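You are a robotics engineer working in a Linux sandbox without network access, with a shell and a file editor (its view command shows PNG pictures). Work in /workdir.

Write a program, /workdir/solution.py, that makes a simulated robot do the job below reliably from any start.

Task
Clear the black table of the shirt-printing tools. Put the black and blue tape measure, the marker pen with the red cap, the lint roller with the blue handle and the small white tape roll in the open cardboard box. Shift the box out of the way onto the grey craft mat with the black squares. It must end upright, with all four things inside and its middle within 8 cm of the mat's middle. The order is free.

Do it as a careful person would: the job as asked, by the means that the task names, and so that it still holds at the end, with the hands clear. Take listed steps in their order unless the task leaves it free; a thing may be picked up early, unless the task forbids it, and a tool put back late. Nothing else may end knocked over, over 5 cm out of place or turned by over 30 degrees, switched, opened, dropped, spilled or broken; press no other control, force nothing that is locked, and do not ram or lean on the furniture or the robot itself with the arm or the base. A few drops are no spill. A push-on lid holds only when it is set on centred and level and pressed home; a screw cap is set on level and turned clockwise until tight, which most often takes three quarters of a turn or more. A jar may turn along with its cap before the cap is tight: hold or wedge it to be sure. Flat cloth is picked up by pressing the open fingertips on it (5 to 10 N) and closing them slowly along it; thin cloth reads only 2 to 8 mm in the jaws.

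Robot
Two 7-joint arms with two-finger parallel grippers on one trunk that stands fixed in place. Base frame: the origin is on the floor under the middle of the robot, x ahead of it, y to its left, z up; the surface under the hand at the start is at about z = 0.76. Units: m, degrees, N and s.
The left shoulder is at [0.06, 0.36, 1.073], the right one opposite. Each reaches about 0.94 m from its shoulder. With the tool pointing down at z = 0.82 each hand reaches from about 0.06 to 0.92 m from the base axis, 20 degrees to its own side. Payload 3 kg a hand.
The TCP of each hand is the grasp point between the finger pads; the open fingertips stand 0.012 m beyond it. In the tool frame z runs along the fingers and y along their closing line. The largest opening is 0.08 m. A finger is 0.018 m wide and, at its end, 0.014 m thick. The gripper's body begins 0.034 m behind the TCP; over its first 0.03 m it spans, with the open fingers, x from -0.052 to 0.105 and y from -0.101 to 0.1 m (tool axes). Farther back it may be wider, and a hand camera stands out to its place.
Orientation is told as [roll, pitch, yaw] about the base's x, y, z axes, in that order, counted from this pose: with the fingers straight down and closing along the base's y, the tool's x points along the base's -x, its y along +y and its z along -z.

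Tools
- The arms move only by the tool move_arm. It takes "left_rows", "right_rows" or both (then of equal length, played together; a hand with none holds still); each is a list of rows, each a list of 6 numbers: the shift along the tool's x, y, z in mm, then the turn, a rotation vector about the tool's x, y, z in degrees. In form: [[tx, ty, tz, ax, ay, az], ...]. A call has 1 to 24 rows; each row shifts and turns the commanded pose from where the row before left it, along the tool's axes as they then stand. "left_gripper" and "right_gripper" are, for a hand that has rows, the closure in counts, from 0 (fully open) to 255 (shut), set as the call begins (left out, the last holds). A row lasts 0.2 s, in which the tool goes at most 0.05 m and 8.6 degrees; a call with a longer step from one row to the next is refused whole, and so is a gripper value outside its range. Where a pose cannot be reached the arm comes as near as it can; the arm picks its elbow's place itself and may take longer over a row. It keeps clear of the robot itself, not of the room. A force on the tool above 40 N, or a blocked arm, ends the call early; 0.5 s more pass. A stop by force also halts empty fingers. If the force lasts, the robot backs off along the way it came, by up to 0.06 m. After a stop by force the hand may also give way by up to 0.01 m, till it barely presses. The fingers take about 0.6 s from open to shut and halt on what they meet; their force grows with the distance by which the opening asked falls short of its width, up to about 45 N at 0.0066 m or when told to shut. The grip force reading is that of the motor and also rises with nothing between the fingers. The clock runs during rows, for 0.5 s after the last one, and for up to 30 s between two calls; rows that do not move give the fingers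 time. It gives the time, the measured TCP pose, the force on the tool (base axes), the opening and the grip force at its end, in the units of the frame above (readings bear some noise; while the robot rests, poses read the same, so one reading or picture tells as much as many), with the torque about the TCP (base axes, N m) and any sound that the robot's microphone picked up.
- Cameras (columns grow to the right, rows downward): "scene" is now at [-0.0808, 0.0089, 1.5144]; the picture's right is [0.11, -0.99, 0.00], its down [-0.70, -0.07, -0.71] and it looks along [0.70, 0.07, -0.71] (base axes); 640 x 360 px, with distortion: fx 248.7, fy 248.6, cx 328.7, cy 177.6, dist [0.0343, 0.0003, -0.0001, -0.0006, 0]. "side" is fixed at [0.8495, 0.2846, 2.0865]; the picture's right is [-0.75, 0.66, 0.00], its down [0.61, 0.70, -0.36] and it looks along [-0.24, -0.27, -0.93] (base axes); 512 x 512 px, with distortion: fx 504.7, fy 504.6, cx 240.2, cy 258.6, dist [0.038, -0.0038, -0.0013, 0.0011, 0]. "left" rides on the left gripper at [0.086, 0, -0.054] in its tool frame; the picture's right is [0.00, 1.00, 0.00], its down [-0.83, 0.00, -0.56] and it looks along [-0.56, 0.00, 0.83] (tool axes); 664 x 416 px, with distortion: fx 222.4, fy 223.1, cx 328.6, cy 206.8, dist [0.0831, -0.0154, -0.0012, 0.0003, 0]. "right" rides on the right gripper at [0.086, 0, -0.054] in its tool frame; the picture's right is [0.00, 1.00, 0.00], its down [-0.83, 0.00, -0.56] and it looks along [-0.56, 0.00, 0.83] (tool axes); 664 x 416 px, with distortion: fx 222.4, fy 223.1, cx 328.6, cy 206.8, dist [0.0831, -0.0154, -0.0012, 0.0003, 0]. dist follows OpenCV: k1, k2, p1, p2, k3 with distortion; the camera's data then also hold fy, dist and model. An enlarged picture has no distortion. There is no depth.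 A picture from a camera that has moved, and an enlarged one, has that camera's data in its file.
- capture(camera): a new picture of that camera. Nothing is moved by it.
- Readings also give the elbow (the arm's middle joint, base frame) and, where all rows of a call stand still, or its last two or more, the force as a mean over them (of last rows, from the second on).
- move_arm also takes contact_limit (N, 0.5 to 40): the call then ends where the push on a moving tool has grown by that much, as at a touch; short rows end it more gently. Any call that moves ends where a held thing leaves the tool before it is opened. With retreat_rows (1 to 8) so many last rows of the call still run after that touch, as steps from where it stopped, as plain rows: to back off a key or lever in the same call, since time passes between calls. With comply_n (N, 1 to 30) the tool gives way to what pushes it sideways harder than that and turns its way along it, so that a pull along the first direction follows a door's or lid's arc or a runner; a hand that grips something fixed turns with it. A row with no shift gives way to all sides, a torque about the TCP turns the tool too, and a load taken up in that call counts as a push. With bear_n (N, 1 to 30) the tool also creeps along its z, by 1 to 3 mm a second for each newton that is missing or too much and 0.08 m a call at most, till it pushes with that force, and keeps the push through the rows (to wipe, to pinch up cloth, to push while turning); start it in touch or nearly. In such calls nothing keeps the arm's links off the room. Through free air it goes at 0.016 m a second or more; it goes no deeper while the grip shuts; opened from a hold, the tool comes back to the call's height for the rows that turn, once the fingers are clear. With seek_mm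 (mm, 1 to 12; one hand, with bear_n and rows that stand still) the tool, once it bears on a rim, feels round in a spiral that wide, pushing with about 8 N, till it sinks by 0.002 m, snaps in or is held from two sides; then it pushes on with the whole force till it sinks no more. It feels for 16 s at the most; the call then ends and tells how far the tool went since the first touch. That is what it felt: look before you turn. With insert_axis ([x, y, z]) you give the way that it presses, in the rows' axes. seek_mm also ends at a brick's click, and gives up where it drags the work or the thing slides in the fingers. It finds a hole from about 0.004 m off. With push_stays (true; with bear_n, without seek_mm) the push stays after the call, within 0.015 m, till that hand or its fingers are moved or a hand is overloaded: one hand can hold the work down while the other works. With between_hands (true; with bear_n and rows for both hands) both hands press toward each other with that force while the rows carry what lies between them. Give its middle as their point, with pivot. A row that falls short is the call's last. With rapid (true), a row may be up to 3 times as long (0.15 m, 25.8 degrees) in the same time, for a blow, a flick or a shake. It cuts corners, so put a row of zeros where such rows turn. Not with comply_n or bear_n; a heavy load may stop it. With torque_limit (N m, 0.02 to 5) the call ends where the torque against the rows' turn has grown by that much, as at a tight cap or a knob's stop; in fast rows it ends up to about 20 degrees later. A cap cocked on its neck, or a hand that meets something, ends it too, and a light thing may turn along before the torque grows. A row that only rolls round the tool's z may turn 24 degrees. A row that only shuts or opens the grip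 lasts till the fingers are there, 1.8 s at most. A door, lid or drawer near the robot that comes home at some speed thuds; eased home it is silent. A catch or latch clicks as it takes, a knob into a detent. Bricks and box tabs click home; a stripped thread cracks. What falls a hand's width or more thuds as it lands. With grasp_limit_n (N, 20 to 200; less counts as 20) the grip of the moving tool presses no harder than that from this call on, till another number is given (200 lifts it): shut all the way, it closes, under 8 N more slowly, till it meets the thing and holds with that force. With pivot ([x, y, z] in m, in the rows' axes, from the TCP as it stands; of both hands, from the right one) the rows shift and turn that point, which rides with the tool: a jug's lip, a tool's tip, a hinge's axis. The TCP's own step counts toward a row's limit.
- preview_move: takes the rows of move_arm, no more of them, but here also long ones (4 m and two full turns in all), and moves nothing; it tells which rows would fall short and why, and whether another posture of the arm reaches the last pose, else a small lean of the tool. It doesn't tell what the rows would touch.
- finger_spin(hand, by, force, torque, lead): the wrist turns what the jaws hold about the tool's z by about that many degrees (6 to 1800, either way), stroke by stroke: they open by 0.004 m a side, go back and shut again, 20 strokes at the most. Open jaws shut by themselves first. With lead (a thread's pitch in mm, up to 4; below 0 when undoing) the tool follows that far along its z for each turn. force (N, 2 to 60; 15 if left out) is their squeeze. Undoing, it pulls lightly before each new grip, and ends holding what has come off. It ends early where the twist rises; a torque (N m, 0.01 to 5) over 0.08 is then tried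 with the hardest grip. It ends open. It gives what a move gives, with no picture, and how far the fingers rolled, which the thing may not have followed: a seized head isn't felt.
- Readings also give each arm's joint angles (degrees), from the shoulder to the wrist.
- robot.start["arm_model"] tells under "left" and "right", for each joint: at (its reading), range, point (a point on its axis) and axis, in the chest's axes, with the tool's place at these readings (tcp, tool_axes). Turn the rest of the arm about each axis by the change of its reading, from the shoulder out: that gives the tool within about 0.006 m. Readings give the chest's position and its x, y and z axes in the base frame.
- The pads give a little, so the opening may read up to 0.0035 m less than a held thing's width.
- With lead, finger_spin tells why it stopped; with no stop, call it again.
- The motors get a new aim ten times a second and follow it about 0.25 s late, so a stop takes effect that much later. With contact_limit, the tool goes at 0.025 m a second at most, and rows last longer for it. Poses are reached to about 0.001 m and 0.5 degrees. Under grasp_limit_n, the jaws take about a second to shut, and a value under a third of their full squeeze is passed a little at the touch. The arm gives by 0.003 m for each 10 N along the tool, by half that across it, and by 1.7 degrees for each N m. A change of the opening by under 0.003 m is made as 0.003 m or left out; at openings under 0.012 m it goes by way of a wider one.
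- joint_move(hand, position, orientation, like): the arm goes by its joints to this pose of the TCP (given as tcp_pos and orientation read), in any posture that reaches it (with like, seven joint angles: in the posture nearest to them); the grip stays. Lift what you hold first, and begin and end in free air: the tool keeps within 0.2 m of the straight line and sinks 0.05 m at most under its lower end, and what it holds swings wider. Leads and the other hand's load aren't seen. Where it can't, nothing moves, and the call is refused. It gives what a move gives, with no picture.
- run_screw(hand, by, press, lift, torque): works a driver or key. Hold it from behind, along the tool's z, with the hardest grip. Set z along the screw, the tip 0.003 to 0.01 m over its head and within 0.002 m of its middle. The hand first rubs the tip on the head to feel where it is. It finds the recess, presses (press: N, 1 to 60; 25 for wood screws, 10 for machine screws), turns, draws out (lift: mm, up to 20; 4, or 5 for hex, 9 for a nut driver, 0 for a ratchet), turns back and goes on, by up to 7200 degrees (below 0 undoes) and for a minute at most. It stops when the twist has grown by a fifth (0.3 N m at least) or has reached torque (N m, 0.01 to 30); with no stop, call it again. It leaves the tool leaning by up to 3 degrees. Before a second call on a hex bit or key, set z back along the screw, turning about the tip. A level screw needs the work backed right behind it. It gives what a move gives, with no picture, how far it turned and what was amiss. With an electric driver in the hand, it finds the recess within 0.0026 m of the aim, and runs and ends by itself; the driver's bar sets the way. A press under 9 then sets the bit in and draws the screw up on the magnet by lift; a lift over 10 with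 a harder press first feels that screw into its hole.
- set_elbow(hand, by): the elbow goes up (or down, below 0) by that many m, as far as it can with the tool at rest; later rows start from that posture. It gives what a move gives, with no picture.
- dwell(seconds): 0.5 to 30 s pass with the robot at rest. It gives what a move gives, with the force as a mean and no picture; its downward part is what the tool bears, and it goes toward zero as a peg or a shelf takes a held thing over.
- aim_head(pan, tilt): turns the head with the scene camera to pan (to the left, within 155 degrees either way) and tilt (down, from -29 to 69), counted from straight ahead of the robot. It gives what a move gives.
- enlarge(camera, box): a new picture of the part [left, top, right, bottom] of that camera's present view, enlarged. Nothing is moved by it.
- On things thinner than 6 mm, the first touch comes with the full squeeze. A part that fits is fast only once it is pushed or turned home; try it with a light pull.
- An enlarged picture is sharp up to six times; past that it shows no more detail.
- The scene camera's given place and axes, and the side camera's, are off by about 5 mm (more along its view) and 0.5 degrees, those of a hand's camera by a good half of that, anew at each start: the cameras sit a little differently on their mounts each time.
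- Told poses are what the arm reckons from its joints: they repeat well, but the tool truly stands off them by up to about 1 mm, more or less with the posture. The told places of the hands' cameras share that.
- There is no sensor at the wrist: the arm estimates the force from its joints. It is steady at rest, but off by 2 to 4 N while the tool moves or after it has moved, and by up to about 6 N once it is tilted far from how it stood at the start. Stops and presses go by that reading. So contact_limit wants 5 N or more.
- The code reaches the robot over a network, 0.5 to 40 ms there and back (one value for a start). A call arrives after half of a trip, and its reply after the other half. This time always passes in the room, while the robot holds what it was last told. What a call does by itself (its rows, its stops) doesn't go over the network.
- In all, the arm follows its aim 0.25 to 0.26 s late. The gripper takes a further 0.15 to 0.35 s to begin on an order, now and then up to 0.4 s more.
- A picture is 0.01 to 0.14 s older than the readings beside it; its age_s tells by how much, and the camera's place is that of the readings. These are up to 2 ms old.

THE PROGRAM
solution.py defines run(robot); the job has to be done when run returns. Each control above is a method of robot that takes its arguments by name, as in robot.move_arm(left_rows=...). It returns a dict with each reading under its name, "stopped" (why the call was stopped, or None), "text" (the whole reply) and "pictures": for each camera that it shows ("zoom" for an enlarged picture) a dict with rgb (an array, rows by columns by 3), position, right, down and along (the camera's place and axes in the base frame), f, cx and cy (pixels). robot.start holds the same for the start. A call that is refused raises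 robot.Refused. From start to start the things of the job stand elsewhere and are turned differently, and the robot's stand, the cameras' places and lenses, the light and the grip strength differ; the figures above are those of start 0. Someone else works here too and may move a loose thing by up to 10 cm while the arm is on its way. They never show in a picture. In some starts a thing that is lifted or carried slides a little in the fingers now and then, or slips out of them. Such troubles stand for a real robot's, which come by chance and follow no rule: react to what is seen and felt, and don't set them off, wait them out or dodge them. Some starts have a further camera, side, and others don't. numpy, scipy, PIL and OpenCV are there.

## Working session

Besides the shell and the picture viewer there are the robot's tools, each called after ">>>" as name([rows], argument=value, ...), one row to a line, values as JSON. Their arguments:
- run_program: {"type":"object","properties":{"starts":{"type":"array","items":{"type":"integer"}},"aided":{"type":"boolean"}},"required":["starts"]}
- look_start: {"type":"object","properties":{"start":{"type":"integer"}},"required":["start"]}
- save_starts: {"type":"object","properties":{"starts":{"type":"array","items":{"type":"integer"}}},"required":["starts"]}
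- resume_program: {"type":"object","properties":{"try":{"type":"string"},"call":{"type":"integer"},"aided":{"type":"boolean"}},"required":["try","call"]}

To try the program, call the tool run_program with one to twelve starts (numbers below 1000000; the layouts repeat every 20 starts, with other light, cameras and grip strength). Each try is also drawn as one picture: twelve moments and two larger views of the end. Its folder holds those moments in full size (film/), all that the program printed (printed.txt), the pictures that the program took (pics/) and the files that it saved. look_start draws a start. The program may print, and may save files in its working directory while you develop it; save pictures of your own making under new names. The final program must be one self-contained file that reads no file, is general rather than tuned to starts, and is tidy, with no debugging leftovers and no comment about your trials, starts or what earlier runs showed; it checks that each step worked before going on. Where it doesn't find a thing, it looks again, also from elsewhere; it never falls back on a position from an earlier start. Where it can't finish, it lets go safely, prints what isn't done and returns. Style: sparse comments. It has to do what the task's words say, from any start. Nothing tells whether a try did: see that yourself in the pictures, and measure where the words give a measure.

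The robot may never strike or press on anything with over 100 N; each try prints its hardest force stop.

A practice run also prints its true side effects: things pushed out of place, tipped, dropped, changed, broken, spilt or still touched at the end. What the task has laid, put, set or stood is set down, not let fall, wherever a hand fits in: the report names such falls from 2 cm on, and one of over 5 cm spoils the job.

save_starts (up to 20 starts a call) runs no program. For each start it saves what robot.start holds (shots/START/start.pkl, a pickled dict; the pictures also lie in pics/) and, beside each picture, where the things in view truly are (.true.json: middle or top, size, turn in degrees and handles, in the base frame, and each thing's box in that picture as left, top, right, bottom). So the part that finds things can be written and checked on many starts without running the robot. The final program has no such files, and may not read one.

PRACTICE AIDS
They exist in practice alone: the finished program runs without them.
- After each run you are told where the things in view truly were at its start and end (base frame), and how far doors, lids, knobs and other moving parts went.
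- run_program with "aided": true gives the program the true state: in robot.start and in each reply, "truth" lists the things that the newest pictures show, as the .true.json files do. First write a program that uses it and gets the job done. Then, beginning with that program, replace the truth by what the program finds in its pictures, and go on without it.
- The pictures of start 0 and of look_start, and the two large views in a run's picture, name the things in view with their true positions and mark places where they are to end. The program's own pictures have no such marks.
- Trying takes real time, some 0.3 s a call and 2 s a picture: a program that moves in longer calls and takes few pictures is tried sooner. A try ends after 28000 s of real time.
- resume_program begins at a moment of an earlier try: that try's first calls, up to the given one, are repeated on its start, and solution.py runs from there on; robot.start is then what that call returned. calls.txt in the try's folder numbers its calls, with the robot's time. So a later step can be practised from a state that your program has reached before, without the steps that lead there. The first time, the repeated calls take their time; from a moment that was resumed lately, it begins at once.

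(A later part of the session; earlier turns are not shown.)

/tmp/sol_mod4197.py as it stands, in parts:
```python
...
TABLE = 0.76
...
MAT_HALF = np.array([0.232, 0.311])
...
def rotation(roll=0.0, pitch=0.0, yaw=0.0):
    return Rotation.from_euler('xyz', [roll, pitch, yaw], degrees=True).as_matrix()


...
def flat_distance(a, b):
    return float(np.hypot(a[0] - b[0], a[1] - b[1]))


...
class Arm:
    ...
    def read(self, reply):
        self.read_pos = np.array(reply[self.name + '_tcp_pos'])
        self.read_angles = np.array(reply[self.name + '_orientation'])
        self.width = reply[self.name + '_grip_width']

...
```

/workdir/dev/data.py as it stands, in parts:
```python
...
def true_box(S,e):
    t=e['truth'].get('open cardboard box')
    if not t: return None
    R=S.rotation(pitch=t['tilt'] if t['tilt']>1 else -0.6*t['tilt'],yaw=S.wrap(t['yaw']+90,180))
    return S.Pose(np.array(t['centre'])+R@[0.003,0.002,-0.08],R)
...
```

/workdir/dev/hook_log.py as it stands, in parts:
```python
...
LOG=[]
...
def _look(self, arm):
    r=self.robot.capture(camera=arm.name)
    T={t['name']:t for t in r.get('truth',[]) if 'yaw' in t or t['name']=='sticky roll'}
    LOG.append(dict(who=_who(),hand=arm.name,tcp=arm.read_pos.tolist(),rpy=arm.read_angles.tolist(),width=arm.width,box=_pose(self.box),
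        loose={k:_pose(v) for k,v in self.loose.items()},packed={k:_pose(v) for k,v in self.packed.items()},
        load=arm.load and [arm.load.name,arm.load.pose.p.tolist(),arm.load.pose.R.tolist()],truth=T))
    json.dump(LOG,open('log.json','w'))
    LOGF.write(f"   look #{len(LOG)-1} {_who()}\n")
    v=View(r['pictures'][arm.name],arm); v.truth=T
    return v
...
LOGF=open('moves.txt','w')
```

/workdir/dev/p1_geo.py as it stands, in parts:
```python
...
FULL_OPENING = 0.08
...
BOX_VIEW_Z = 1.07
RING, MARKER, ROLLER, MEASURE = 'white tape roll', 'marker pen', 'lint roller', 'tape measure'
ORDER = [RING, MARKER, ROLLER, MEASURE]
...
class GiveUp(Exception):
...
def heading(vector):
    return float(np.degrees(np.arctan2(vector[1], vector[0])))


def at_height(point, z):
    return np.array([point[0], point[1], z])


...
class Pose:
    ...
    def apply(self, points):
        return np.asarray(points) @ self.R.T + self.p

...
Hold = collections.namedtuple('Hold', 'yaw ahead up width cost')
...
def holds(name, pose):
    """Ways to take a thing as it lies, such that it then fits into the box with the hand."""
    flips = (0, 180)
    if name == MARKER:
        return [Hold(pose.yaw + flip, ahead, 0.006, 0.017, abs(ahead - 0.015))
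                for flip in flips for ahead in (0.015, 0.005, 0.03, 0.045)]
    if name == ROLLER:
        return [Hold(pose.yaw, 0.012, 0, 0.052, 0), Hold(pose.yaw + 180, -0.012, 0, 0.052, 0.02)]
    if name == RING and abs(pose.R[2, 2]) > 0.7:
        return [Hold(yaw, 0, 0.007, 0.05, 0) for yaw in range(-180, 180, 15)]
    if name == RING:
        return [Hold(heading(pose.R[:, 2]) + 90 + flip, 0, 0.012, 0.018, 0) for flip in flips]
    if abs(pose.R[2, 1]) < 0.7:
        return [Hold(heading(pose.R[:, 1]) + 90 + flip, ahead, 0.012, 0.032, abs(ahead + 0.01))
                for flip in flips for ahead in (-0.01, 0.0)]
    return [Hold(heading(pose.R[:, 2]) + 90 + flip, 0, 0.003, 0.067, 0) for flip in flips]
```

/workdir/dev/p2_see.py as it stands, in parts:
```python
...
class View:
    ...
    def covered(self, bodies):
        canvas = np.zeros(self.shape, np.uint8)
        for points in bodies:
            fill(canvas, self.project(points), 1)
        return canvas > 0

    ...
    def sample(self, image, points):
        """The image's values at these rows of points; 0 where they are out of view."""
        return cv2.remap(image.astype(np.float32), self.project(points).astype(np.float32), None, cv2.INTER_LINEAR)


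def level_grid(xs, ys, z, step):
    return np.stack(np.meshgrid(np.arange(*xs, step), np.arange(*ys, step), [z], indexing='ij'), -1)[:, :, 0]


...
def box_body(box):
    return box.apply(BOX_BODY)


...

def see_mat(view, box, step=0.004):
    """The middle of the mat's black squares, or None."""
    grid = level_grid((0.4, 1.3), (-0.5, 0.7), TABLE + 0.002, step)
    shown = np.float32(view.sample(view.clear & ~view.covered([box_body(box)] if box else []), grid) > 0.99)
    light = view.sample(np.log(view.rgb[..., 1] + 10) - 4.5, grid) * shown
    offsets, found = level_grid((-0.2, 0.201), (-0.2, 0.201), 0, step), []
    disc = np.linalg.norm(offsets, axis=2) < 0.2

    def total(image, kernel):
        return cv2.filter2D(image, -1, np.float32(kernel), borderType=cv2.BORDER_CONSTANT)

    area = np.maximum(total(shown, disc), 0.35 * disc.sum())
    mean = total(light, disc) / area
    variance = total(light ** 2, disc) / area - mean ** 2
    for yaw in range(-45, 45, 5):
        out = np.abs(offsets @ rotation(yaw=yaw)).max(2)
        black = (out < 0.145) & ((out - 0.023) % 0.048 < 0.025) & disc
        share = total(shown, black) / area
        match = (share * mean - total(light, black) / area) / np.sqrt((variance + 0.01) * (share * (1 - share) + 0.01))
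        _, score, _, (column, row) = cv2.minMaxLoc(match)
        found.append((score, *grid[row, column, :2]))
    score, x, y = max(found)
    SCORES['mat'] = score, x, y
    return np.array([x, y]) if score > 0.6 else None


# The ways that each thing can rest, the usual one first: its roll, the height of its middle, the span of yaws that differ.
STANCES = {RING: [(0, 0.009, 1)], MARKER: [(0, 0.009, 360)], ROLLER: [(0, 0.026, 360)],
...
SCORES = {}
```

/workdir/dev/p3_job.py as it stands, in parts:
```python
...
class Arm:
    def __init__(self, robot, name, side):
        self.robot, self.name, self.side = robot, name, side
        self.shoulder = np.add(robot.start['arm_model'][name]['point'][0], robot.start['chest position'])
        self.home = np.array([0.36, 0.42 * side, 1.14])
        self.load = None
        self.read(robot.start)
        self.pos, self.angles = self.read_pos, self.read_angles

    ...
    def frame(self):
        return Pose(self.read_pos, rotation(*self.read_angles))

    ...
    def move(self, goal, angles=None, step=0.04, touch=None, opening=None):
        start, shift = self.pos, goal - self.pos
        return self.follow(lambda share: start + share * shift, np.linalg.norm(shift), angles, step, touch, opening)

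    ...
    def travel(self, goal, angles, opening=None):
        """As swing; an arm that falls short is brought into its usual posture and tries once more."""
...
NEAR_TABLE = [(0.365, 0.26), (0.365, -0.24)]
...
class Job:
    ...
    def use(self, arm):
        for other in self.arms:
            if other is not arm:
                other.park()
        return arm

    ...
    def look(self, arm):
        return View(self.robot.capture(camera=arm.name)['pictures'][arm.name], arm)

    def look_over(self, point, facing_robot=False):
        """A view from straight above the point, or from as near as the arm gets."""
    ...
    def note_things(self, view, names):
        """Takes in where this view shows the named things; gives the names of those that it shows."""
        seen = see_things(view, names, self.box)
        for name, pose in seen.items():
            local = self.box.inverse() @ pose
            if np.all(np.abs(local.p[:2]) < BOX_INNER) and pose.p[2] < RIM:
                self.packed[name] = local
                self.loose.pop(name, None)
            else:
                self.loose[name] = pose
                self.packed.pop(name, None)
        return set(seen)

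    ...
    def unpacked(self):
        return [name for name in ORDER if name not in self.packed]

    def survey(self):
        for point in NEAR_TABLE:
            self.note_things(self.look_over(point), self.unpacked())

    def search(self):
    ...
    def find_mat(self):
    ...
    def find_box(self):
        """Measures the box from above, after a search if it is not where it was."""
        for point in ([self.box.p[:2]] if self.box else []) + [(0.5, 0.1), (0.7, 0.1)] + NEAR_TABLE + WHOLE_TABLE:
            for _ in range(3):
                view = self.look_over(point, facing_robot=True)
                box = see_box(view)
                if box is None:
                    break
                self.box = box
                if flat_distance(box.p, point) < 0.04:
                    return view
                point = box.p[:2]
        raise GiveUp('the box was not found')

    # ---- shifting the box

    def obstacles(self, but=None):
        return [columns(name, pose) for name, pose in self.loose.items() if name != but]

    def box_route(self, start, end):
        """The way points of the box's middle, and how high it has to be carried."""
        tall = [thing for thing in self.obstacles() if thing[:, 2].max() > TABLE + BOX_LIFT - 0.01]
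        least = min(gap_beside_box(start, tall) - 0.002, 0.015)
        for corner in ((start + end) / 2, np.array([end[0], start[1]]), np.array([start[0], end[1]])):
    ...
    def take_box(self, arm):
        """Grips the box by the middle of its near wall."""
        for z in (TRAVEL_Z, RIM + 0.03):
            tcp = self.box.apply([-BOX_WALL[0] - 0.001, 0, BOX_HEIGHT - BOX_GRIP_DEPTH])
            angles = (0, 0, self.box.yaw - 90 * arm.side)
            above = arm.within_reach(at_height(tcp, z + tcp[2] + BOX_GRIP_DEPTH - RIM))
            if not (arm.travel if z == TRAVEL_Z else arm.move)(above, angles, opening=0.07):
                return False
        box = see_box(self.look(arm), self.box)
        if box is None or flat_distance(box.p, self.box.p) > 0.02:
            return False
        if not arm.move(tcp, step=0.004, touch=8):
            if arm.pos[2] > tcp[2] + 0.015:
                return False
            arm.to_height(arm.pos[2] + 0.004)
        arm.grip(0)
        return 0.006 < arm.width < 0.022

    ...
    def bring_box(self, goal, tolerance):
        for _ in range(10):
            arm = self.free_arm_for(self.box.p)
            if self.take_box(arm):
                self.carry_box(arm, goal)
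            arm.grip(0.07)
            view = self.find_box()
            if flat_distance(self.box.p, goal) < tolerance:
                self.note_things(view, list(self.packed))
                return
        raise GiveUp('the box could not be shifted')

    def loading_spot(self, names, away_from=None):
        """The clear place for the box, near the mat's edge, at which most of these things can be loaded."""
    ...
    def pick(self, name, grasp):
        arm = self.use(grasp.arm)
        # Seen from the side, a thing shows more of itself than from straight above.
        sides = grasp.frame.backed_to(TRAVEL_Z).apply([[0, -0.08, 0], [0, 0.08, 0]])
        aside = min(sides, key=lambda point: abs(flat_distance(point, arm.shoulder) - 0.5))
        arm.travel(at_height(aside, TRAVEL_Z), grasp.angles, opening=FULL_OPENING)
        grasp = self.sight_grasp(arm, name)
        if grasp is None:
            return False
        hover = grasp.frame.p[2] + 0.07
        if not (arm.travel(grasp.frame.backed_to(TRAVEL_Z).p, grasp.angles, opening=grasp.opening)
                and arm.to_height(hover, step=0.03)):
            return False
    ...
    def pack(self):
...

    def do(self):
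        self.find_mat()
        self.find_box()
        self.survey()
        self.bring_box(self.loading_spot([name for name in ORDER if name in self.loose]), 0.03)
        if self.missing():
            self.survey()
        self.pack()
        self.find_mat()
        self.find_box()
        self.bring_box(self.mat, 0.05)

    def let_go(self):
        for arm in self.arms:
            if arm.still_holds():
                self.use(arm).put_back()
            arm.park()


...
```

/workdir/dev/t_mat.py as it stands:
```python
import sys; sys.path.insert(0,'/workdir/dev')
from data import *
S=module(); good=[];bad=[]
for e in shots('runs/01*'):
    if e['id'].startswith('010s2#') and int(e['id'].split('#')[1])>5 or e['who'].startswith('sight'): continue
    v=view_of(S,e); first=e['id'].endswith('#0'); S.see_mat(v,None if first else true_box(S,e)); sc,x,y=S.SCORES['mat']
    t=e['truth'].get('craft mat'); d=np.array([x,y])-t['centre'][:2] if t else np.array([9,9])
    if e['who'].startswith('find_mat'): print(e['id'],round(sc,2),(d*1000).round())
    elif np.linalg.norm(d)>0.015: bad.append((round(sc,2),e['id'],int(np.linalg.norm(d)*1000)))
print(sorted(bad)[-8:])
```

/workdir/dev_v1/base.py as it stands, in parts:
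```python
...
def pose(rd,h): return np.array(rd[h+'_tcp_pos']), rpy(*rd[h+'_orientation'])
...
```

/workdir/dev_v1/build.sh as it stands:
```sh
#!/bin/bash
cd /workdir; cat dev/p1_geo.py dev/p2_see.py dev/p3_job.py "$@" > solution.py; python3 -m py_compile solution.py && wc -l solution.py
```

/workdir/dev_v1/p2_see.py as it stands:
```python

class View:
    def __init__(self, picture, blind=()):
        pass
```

```bash
cd /workdir && python3 - <<'E'
s=open('dev/p2_see.py').read()
i=s.index("def see_mat"); j=s.index("# The ways that each thing can rest")
s=s[:i]+'''def see_mat(view, box, step=0.006):
    """The middle of the grey mat with its black squares, or None."""
    grid = level_grid((0.3, 1.4), (-0.6, 0.8), TABLE + 0.002, step)
    shown = np.float32(view.sample(view.clear & ~view.covered([box_body(box)] if box else []), grid) > 0.99)
    light = view.sample(np.log(view.rgb[..., 1] + 10) - 4.5, grid) * shown
    offsets, found = level_grid((-0.42, 0.421), (-0.42, 0.421), 0, step), []

    def total(image, kernel):
        return cv2.filter2D(image, -1, np.float32(kernel), borderType=cv2.BORDER_CONSTANT)

    for yaw in range(-45, 46, 5):
        local = np.abs(offsets @ rotation(yaw=yaw))[..., :2]
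        out, beyond = local.max(2), (local - MAT_HALF).max(2)
        region = beyond < 0.025
        black = region & ((beyond > 0) | ((out < 0.145) & ((out - 0.023) % 0.048 < 0.025)))
        area = total(shown, region) + 1
        mean, share = total(light, region) / area, total(shown, black) / area
        spread = np.sqrt(np.abs((total(light ** 2, region) / area - mean ** 2 + 0.01) * (share * (1 - share) + 0.01)))
        match = (share * mean - total(light, black) / area) / spread * (area > 0.25 * region.sum())
        _, score, _, (column, row) = cv2.minMaxLoc(match)
        found.append((score, *grid[row, column, :2]))
    score, x, y = max(found)
    SCORES['mat'] = score, x, y
    return np.array([x, y]) if score > 0.55 else None


'''+s[j:]
open('dev/p2_see.py','w').write(s)
s=open('dev/t_mat.py').read()
s=s.replace("if e['who'].startswith('find_mat'):","if e['who'].startswith('find_mat') or (t and true_box(S,e) and S.flat_distance(true_box(S,e).p,t['centre'])<0.06):").replace("print(e['id'],round","print(e['id'],e['who'][:9],round")
open('dev/t_mat.py','w').write(s)
E
time python3 dev/t_mat.py
```

```text
010s10#0 find_mat< 0.76 [2. 4.]
010s10#24 find_mat< 0.78 [2. 4.]
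010s10#27 look_over 0.8 [-4. -2.]
010s16#0 find_mat< 0.75 [ 4. -2.]
010s16#22 find_mat< 0.75 [ 4. -2.]
010s16#25 look_over 0.8 [-2.  4.]
010s2#0 find_mat< 0.75 [4. 2.]
010s5#0 find_mat< 0.74 [-4.  2.]
010s5#22 find_mat< 0.75 [-4.  2.]
010s5#25 look_over 0.81 [2. 2.]
011s1#0 find_mat< 0.73 [ 2. -4.]
011s1#29 find_mat< 0.77 [ 2. -4.]
011s1#32 look_over 0.79 [2. 8.]
011s11#0 find_mat< 0.68 [10.  4.]
011s11#22 find_mat< 0.72 [10.  4.]
011s11#25 look_over 0.76 [-8.  4.]
011s22#0 find_mat< 0.72 [-2.  2.]
011s22#24 find_mat< 0.73 [-2.  2.]
011s22#27 look_over 0.76 [-2.  2.]
011s6#0 find_mat< 0.73 [-4. -2.]
011s6#34 find_mat< 0.77 [-4. -2.]
011s6#39 look_over 0.79 [ 2. -2.]
011s8#0 find_mat< 0.76 [8. 2.]
011s8#22 find_mat< 0.76 [8. 2.]
011s8#25 look_over 0.77 [-4.  2.]
011s9#0 find_mat< 0.75 [ 8. -4.]
011s9#24 find_mat< 0.76 [8. 2.]
011s9#27 look_over 0.8 [-4.  8.]
[(0.45, '010s2#2', 486), (0.45, '011s6#35', 202), (0.45, '011s6#5', 202), (0.48, '010s10#25', 202), (0.48, '010s10#5', 202), (0.49, '010s10#2', 485), (0.58, '011s6#37', 70), (0.66, '011s11#21', 16)]
real	1m10.922s
user	1m10.486s
sys	0m0.864s
```

```bash
cd /workdir && python3 - <<'E'
def rep(a,b):
    global s
    assert s.count(a)==1,(a,s.count(a)); s=s.replace(a,b)
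s=open('dev/p2_see.py').read()
rep("if score > 0.55 else","if score > 0.6 else")
open('dev/p2_see.py','w').write(s)
s=open('dev/p1_geo.py').read()
rep("""    if name == RING and abs(pose.R[2, 2]) > 0.7:
        return [Hold(yaw, 0, 0.007, 0.05, 0) for yaw in range(-180, 180, 15)]
    if name == RING:
        return [Hold(heading(pose.R[:, 2]) + 90 + flip, 0, 0.012, 0.018, 0) for flip in flips]
""","""    if name == RING:
        return [Hold(yaw, 0, 0.007, 0.05, 0) for yaw in range(-180, 180, 15)]
""")
open('dev/p1_geo.py','w').write(s)
s=open('dev/p3_job.py').read()
rep("        self.load = None\n        self.read(robot.start)","        self.load = None\n        self.camera_shift = np.zeros(3)\n        self.read(robot.start)")
rep("        seen = see_things(view, names, self.box)\n","""        expected = {**self.loose, **{name: self.box @ local for name, local in self.packed.items()}}
        seen = {name: pose for name, pose in see_things(view, self.box, expected).items() if name in names}
""")
rep("""    def survey(self):
        for point in NEAR_TABLE:
            self.note_things(self.look_over(point), self.unpacked())
""","""    def survey(self, points=NEAR_TABLE):
        for point in points:
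            self.note_things(self.look_over(point), ORDER)
""")
rep("""    # ---- shifting the box
""","""    def adjust_camera(self, arm):
        \"\"\"Sights the box from opposite sides; the two places differ by twice the camera's offset on its mount.\"\"\"
        sighted = []
        for yaw in sorted((0, -180 * arm.side), key=lambda yaw: abs(yaw - arm.angles[2])):
            point = at_height(self.box.p, BOX_VIEW_Z) + rotation(yaw=yaw) @ [0.027, 0, 0]
            if not self.use(arm).travel(point, (0, 0, yaw), opening=FULL_OPENING):
                return
            sighted.append(see_box(self.look(arm), self.box))
        if all(sighted) and flat_distance(sighted[0].p, sighted[1].p) < 0.022:
            shift = at_height(sighted[0].p - sighted[1].p, 0) / 2
            arm.camera_shift = arm.camera_shift + arm.frame.R.T @ shift
            self.box = Pose(sighted[1].p + shift, sighted[1].R)

    # ---- shifting the box
""")
rep("""        arm = self.use(grasp.arm)
        # Seen from""","""        arm = self.use(grasp.arm)
        if not arm.camera_shift.any():
            self.adjust_camera(arm)
        # Seen from""")
rep("""        if box is None or flat_distance(box.p, self.box.p) > 0.02:
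            return False
        if not arm.move(tcp""","""        if box is None or flat_distance(box.p, self.box.p) > 0.025:
            return False
        if not arm.move(tcp""")
rep("""                self.note_things(view, list(self.packed))
                return
""","""                return view
""")
i=s.index("    def do(self):"); j=s.index("    def let_go")
s=s[:i]+'''    def deliver(self):
        """Shifts the box to the middle of the mat; gives a view of it there."""
        self.find_mat()
        self.find_box()
        for _ in range(3):
            view = self.bring_box(self.mat, 0.05)
            mat = see_mat(view, self.box)
            if mat is None or flat_distance(self.box.p, mat) < 0.06:
                return view
            self.mat = mat
        raise GiveUp('the box did not get to the middle of the mat')

    def do(self):
        self.find_mat()
        self.find_box()
        self.survey()
        for _ in range(2):
            spot = self.loading_spot([name for name in ORDER if name in self.loose])
            self.note_things(self.bring_box(spot, 0.03), ORDER)
            self.pack()
            if len(self.note_things(self.deliver(), ORDER)) < len(ORDER):
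                self.survey([spot] + NEAR_TABLE)
            if not self.loose:
                return

'''+s[j:]
open('dev/p3_job.py','w').write(s)
s=open('dev/hook_log.py').read()
rep("width=arm.width,box=","width=arm.width,shift=arm.camera_shift.tolist(),box=")
s+='''
_see_things,_see_box=see_things,see_box
def see_things(view,box,expected):
    seen=_see_things(view,box,expected); out=[]
    for n in ORDER:
        sc,P=SCORES[n]; t=view.truth.get(n); d=flat_distance(P.p,t['centre'])*1000 if P and t else -1
        out.append(f"{n[:6]} {sc:.2f}{'*' if n in seen else ''} d{d:.0f}")
        if n in seen and view.truth and (d>20 or d<0): print('look',len(LOG)-1,'WRONG',out[-1])
    LOGF.write('      '+' | '.join(out)+'\\n'); return seen
def see_box(view,expected=None):
    b=_see_box(view,expected); sc,P=SCORES['box']; t=view.truth.get('open cardboard box')
    d=((P.apply([-0.003,-0.002,0.08])-t['centre'])[:2]*1000).round(1) if t else None
    LOGF.write(f"      box {sc:.2f} {d} yaw {P.yaw:.1f} tilt {P.tilt:.1f} true {t and (t['yaw'],t['tilt'])}\\n")
    if b is None or (t and np.linalg.norm(d)>13): print('look',len(LOG)-1,LOG[-1]['who'],'BOX',round(sc,2),d)
    return b
'''
open('dev/hook_log.py','w').write(s)
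E
bash dev/build.sh dev/hook_log.py
```

```text
1174 solution.py
```

>>> run_program(starts=[7,12,14,15], aided=true)

```text
start 7: the program ran to its end; ended at 323 s after 156 calls; force stops 0; side effects: none; picture: runs/012_start7/film.png
truly, at the start (base frame, m): tape measure middle [0.381, -0.191, 0.793], turned -35.0 degrees; open cardboard box middle [0.537, 0.108, 0.84], turned -90.0 degrees; marker pen middle [0.416, 0.236, 0.769], turned 83.0 degrees; lint roller middle [0.318, 0.05, 0.786], turned -90.0 degrees; white tape roll middle [0.315, 0.229, 0.769], turned -4.0 degrees; craft mat middle [0.94, 0.14, 0.761], turned -90.0 degrees
truly, at the end (base frame, m): tape measure middle [0.863, 0.135, 0.801], turned 180.0 degrees; open cardboard box middle [0.914, 0.15, 0.842], turned -90.0 degrees; marker pen middle [0.932, 0.078, 0.776], turned -180.0 degrees; lint roller middle [0.906, 0.188, 0.794], turned -46.0 degrees; white tape roll middle [0.967, 0.245, 0.777], turned 5.0 degrees; craft mat middle [0.94, 0.14, 0.761], turned -90.0 degrees; blank fabric patch middle [0.45, 0.57, 0.761], its own corners [[0.407, 0.612, 0.761], [0.413, 0.522, 0.761], [0.493, 0.528, 0.761], [0.487, 0.618, 0.761]], 100% lying open
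truly, parts that move: sticky roll turns from 0 (shut) to 360 (open) degrees: 0 at the start, -0.2 to 0 on the way, -0.2 at the end
95.3 lower_into_box<set_down white tape roll [0.7014 0.0626 0.7885] 0.0492 the force on the tool change 
147.3 lower_into_box<set_down marker pen [0.7127 0.0201 0.7833] 0.0158 the force on the tool change

start 12: the program ran to its end; ended at 309 s after 154 calls; force stops 0; side effects: none; picture: runs/012_start12/film.png
truly, at the start (base frame, m): tape measure middle [0.403, -0.149, 0.793], turned -125.0 degrees; open cardboard box middle [0.495, 0.111, 0.85], turned -90.0 degrees; marker pen middle [0.323, 0.246, 0.769], turned 39.0 degrees; lint roller middle [0.268, 0.05, 0.786], turned -90.0 degrees; white tape roll middle [0.39, 0.113, 0.769], turned -25.0 degrees; craft mat middle [0.89, 0.14, 0.761], turned -90.0 degrees
truly, at the end (base frame, m): tape measure middle [0.851, 0.129, 0.801], turned 0.0 degrees; open cardboard box middle [0.893, 0.142, 0.842], turned -90.0 degrees; marker pen middle [0.915, 0.069, 0.776], turned 1.0 degrees; lint roller middle [0.889, 0.18, 0.794], turned -47.0 degrees; white tape roll middle [0.944, 0.238, 0.777], turned -18.0 degrees; craft mat middle [0.89, 0.14, 0.761], turned -90.0 degrees; blank fabric patch middle [0.4, 0.57, 0.761], its own corners [[0.357, 0.612, 0.761], [0.363, 0.522, 0.761], [0.443, 0.528, 0.761], [0.437, 0.618, 0.761]], 100% lying open; flower transfer middle [0.57, 0.47, 0.76], its own corners [[0.515, 0.514, 0.76], [0.526, 0.415, 0.76], [0.625, 0.425, 0.76], [0.615, 0.525, 0.76]], 100% lying open; wave transfer middle [0.565, 0.345, 0.76], its own corners [[0.52, 0.399, 0.76], [0.511, 0.299, 0.76], [0.611, 0.291, 0.76], [0.619, 0.39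, 0.76]], 100% lying open
truly, parts that move: sticky roll turns from 0 (shut) to 360 (open) degrees: 0 at the start, -0.1 to 0 on the way, -0.1 at the end

start 14: the program ran to its end; ended at 335 s after 165 calls; force stops 0; side effects: none; picture: runs/012_start14/film.png
truly, at the start (base frame, m): tape measure middle [0.446, -0.116, 0.793], turned 126.0 degrees; open cardboard box middle [0.538, 0.109, 0.85], turned -90.0 degrees; marker pen middle [0.453, 0.198, 0.769], turned -124.0 degrees; lint roller middle [0.318, 0.05, 0.786], turned -90.0 degrees; white tape roll middle [0.351, 0.273, 0.769], turned 25.0 degrees; craft mat middle [0.94, 0.14, 0.761], turned -90.0 degrees; flower transfer middle [0.62, 0.47, 0.76], its own corners [[0.565, 0.514, 0.76], [0.576, 0.415, 0.76], [0.675, 0.426, 0.76], [0.664, 0.525, 0.76]], 100% lying open; wave transfer middle [0.615, 0.345, 0.76], its own corners [[0.57, 0.399, 0.76], [0.561, 0.3, 0.76], [0.66, 0.291, 0.76], [0.669, 0.39, 0.76]], 100% lying open
truly, at the end (base frame, m): tape measure middle [0.874, 0.135, 0.801], turned -1.0 degrees; open cardboard box middle [0.915, 0.15, 0.842], turned -90.0 degrees; marker pen middle [0.893, 0.085, 0.776], turned -20.0 degrees; lint roller middle [0.909, 0.188, 0.794], turned -46.0 degrees; white tape roll middle [0.972, 0.244, 0.777], turned 22.0 degrees; craft mat middle [0.94, 0.14, 0.761], turned -90.0 degrees; blank fabric patch middle [0.45, 0.57, 0.761], its own corners [[0.407, 0.612, 0.761], [0.413, 0.522, 0.761], [0.493, 0.528, 0.761], [0.487, 0.618, 0.761]], 100% lying open
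truly, parts that move: sticky roll turns from 0 (shut) to 360 (open) degrees: 0 at the start, -0.2 to 0 on the way, -0.2 at the end
275.9 lower_into_box<set_down tape measure [0.6361 0.0234 0.8128] 0.032 the force on the tool change

start 15: the program ran to its end; ended at 321 s after 157 calls; force stops 0; side effects: none; picture: runs/012_start15/film.png
truly, at the start (base frame, m): tape measure middle [0.353, -0.244, 0.793], turned -64.0 degrees; open cardboard box middle [0.54, 0.163, 0.849], turned -90.0 degrees; marker pen middle [0.405, 0.334, 0.769], turned -54.0 degrees; lint roller middle [0.318, 0.1, 0.786], turned -90.0 degrees; white tape roll middle [0.429, 0.53, 0.769], turned 9.0 degrees; craft mat middle [0.94, 0.19, 0.761], turned -90.0 degrees
truly, at the end (base frame, m): tape measure middle [0.89, 0.172, 0.801], turned 0.0 degrees; open cardboard box middle [0.923, 0.186, 0.842], turned -90.0 degrees; marker pen middle [0.945, 0.077, 0.776], turned 0.0 degrees; lint roller middle [0.928, 0.225, 0.794], turned -48.0 degrees; white tape roll middle [0.988, 0.275, 0.777], turned -5.0 degrees; craft mat middle [0.94, 0.19, 0.761], turned -90.0 degrees; blank fabric patch middle [0.45, 0.62, 0.761], its own corners [[0.407, 0.662, 0.761], [0.413, 0.572, 0.761], [0.493, 0.578, 0.761], [0.487, 0.668, 0.761]], 100% lying open
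truly, parts that move: sticky roll turns from 0 (shut) to 360 (open) degrees: 0 at the start, -1.8 to 0 on the way, -1.8 at the end
252.6 lower_into_box<set_down tape measure [0.642  0.0195 0.8184] 0.0322 the force on the tool change
```

```bash
cd /workdir; cat dev/build.sh; wc -l dev/*.py solution.py; ls runs
```

```text
#!/bin/bash
cd /workdir; cat dev/p1_geo.py dev/p2_see.py dev/p3_job.py "$@" > solution.py; python3 -m py_compile solution.py && wc -l solution.py
    24 dev/base.py
    33 dev/data.py
    42 dev/hook_log.py
    19 dev/hook_truth.py
    11 dev/mont.py
   191 dev/p1_geo.py
   346 dev/p2_see.py
   595 dev/p3_job.py
    12 dev/r_box.py
    21 dev/r_things.py
    28 dev/t_box.py
     7 dev/t_brown.py
    32 dev/t_calib.py
    26 dev/t_faces.py
    39 dev/t_fit.py
     4 dev/t_list.py
    10 dev/t_mat.py
    10 dev/t_matavg.py
    17 dev/t_overlay.py
    31 dev/t_stats.py
    28 dev/t_things.py
    16 dev/v_box.py
    21 dev/v_things.py
    16 dev/v_tint.py
  1174 solution.py
  2753 total
002_start2
003_start2
004_start1
005_start13
006_start0
007_start1
007_start2
007_start3
007_start4
007_start5
007_start6
008_start2
009_start3
010_start10
010_start16
010_start2
010_start5
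011_start1
011_start11
011_start22
011_start6
011_start8
011_start9
012_start12
012_start14
012_start15
012_start7
```

```bash
cd /workdir; cat dev/p1_geo.py
```

```text
"""Packs four tools into the cardboard box and shifts the box onto the craft mat.

The empty box is first lifted off whatever it rests on and set down where the hands
reach into it. It is loaded there and then carried to the middle of the mat.
"""
import collections
import itertools

import cv2
import numpy as np
from scipy.optimize import least_squares, minimize
from scipy.spatial.transform import Rotation

TABLE = 0.76
BOX_HEIGHT = 0.16
RIM = TABLE + BOX_HEIGHT
FLOOR = TABLE + 0.007
# Half sizes, across and along the box.
BOX_INNER = np.array([0.091, 0.121])
BOX_WALL = np.array([0.095, 0.125])
BOX_RIM = np.array([0.0985, 0.128])
BOX_FLAPS = np.array([0.117, 0.146])
MAT_HALF = np.array([0.232, 0.311])

TOOL_DOWN = np.diag([-1.0, 1.0, -1.0])
FULL_OPENING = 0.08
TRAVEL_Z = 1.01
BOX_VIEW_Z = 1.07

RING, MARKER, ROLLER, MEASURE = 'white tape roll', 'marker pen', 'lint roller', 'tape measure'
ORDER = [RING, MARKER, ROLLER, MEASURE]
CORNERS = np.array([[1, 1], [-1, 1], [-1, -1], [1, -1]])


class GiveUp(Exception):
    pass


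def rotation(roll=0.0, pitch=0.0, yaw=0.0):
    return Rotation.from_euler('xyz', [roll, pitch, yaw], degrees=True).as_matrix()


def wrap(angle, period=360.0):
    return (angle + period / 2) % period - period / 2


def heading(vector):
    return float(np.degrees(np.arctan2(vector[1], vector[0])))


def at_height(point, z):
    return np.array([point[0], point[1], z])


def flat_distance(a, b):
    return float(np.hypot(a[0] - b[0], a[1] - b[1]))


class Pose:
    def __init__(self, position, axes):
        self.p, self.R = np.array(position, float), axes

    @classmethod
    def level(cls, position, yaw):
        return cls(position, rotation(yaw=yaw))

    @property
    def yaw(self):
        return heading(self.R[:, 0])

    @property
    def tilt(self):
        return float(np.degrees(np.arccos(min(self.R[2, 2], 1))))

    def apply(self, points):
        return np.asarray(points) @ self.R.T + self.p

    def inverse(self):
        return Pose(-self.R.T @ self.p, self.R.T)

    def __matmul__(self, other):
        return Pose(self.apply(other.p), self.R @ other.R)

    def backed_to(self, z):
        """This pose, shifted along its own upright axis to that height."""
        return Pose(self.p + self.R[:, 2] * (z - self.p[2]) / self.R[2, 2], self.R)


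# ---------------------------------------------------------------- room for the hand

# Spheres (x, y, z, radius) that fill each thing.
SPHERES = {
    RING: np.array([[0.016 * np.cos(a), 0.016 * np.sin(a), 0, 0.009] for a in np.arange(10) * np.pi / 5]),
    MARKER: np.array([[x, 0, 0, 0.009] for x in np.linspace(-0.059, 0.059, 11)]),
    ROLLER: np.array([[x, 0, 0, 0.026] for x in np.linspace(0.03, 0.082, 5)]
                     + [[x, y, 0, 0.003] for x in (0.009, 0.105) for y in (-0.023, 0.023)]
                     + [[x, 0, 0, 0.013] for x in np.linspace(-0.085, 0.0, 7)] + [[-0.099, 0, 0, 0.0105]]),
    MEASURE: np.array([[x, 0, z, 0.016] for x in (-0.02, 0, 0.02) for z in (-0.0175, 0, 0.0175)]),
}


def columns(name, pose, side=1):
    """Upright columns (x, y, z, radius) round a thing; z is their top, or with side -1 their foot."""
    radii = SPHERES[name][:, 3]
    return np.column_stack([pose.apply(SPHERES[name][:, :3]) + np.outer(side * radii, [0, 0, 1]), radii])


def hand_columns(opening):
    """Columns (x, y, foot, radius) of the upright hand about its TCP; the camera is towards -x."""
    body = [[0, y, 0.034, 0.021] for y in np.linspace(-0.08, 0.08, 11)]
    body += [[0.011 * sx, 0.096 * sy, 0.034, 0.006] for sx, sy in CORNERS]
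    block = [[0.047, y, 0.036, 0.006] for y in (-0.01, 0.01)] + [[0.033, 0, 0.036, 0.017]]
    camera = [[-0.102, y, 0.045, 0.006] for y in (-0.007, 0.007)] + [[-0.086, 0, 0.034, 0.016], [-0.05, 0, 0.06, 0.015]]
    wrist = [[0, 0, 0.1, 0.045], [0, 0.06, 0.1, 0.035]]
    fingers = [[0, s * (opening / 2 + out), foot, radius] for s in (-1, 1)
               for out, foot, radius in ((0.006, -0.012, 0.0095), (0.015, 0.008, 0.012))]
    return np.array(body + block + camera + wrist + fingers)


def outline(half, z, count):
    corners = CORNERS * half
    sides = [np.linspace(a, b, count, endpoint=False) for a, b in zip(corners, np.roll(corners, 1, 0))]
    return np.column_stack([np.vstack(sides), np.full(4 * count, z)])


def box_columns(box):
    """Columns along the walls and the flaps that hang outside them."""
    points = np.vstack([outline(BOX_WALL, BOX_HEIGHT, 24), outline(BOX_FLAPS - 0.006, BOX_HEIGHT - 0.04, 24)])
    return np.column_stack([box.apply(points), np.full(len(points), 0.007)])


def gaps(moving, frame, obstacles):
    """The level and the upright gap between each column lowered to this frame and each standing one."""
    fixed, feet = np.vstack(obstacles), frame.apply(moving[:, :3])
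    beside = np.hypot(feet[:, :1] - fixed[:, 0], feet[:, 1:2] - fixed[:, 1]) - moving[:, 3:] - fixed[:, 3]
    return beside, feet[:, 2:] - fixed[:, 2]


def clearance(moving, frame, obstacles):
    """The least gap to the standing columns; below 0 they overlap."""
    return float(np.maximum(*gaps(moving, frame, obstacles)).min()) if obstacles else np.inf


def propped_height(moving, frame, obstacles):
    """How far above this frame the standing columns stop the lowered ones."""
    if not obstacles:
        return 0.0
    beside, above = gaps(moving, frame, obstacles)
    return float(np.max(-above[beside < 0], initial=0))


def gap_beside_box(middle, obstacles):
    """The least gap between standing columns and the walls of a box that stands square at this place."""
    if not obstacles:
        return np.inf
    fixed = np.vstack(obstacles)
    return float(((np.abs(fixed[:, :2] - middle) - BOX_WALL).max(1) - fixed[:, 3]).min())


class Room:
    """Where in the box the TCP may be, for these columns turned by this angle."""

    def __init__(self, moving, angle):
        xy = moving[:, :2] @ rotation(yaw=angle)[:2, :2].T
        low = -BOX_INNER - (xy - moving[:, 3:]).min(0)
        high = BOX_INNER - (xy + moving[:, 3:]).max(0)
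        self.middle, self.play = (low + high) / 2, (high - low) / 2

    def spot(self, share):
        return self.middle + np.array(share) * np.maximum(self.play - 0.002, 0)


Hold = collections.namedtuple('Hold', 'yaw ahead up width cost')
Grasp = collections.namedtuple('Grasp', 'arm frame angles width opening gap cost')
Place = collections.namedtuple('Place', 'angle yaw room spot usual')


def holds(name, pose):
    """Ways to take a thing as it lies, such that it then fits into the box with the hand."""
    flips = (0, 180)
    if name == MARKER:
        return [Hold(pose.yaw + flip, ahead, 0.006, 0.017, abs(ahead - 0.015))
                for flip in flips for ahead in (0.015, 0.005, 0.03, 0.045)]
    if name == ROLLER:
        return [Hold(pose.yaw, 0.012, 0, 0.052, 0), Hold(pose.yaw + 180, -0.012, 0, 0.052, 0.02)]
    if name == RING:
        return [Hold(yaw, 0, 0.007, 0.05, 0) for yaw in range(-180, 180, 15)]
    if abs(pose.R[2, 1]) < 0.7:
        return [Hold(heading(pose.R[:, 1]) + 90 + flip, ahead, 0.012, 0.032, abs(ahead + 0.01))
                for flip in flips for ahead in (-0.01, 0.0)]
    return [Hold(heading(pose.R[:, 2]) + 90 + flip, 0, 0.003, 0.067, 0) for flip in flips]
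```

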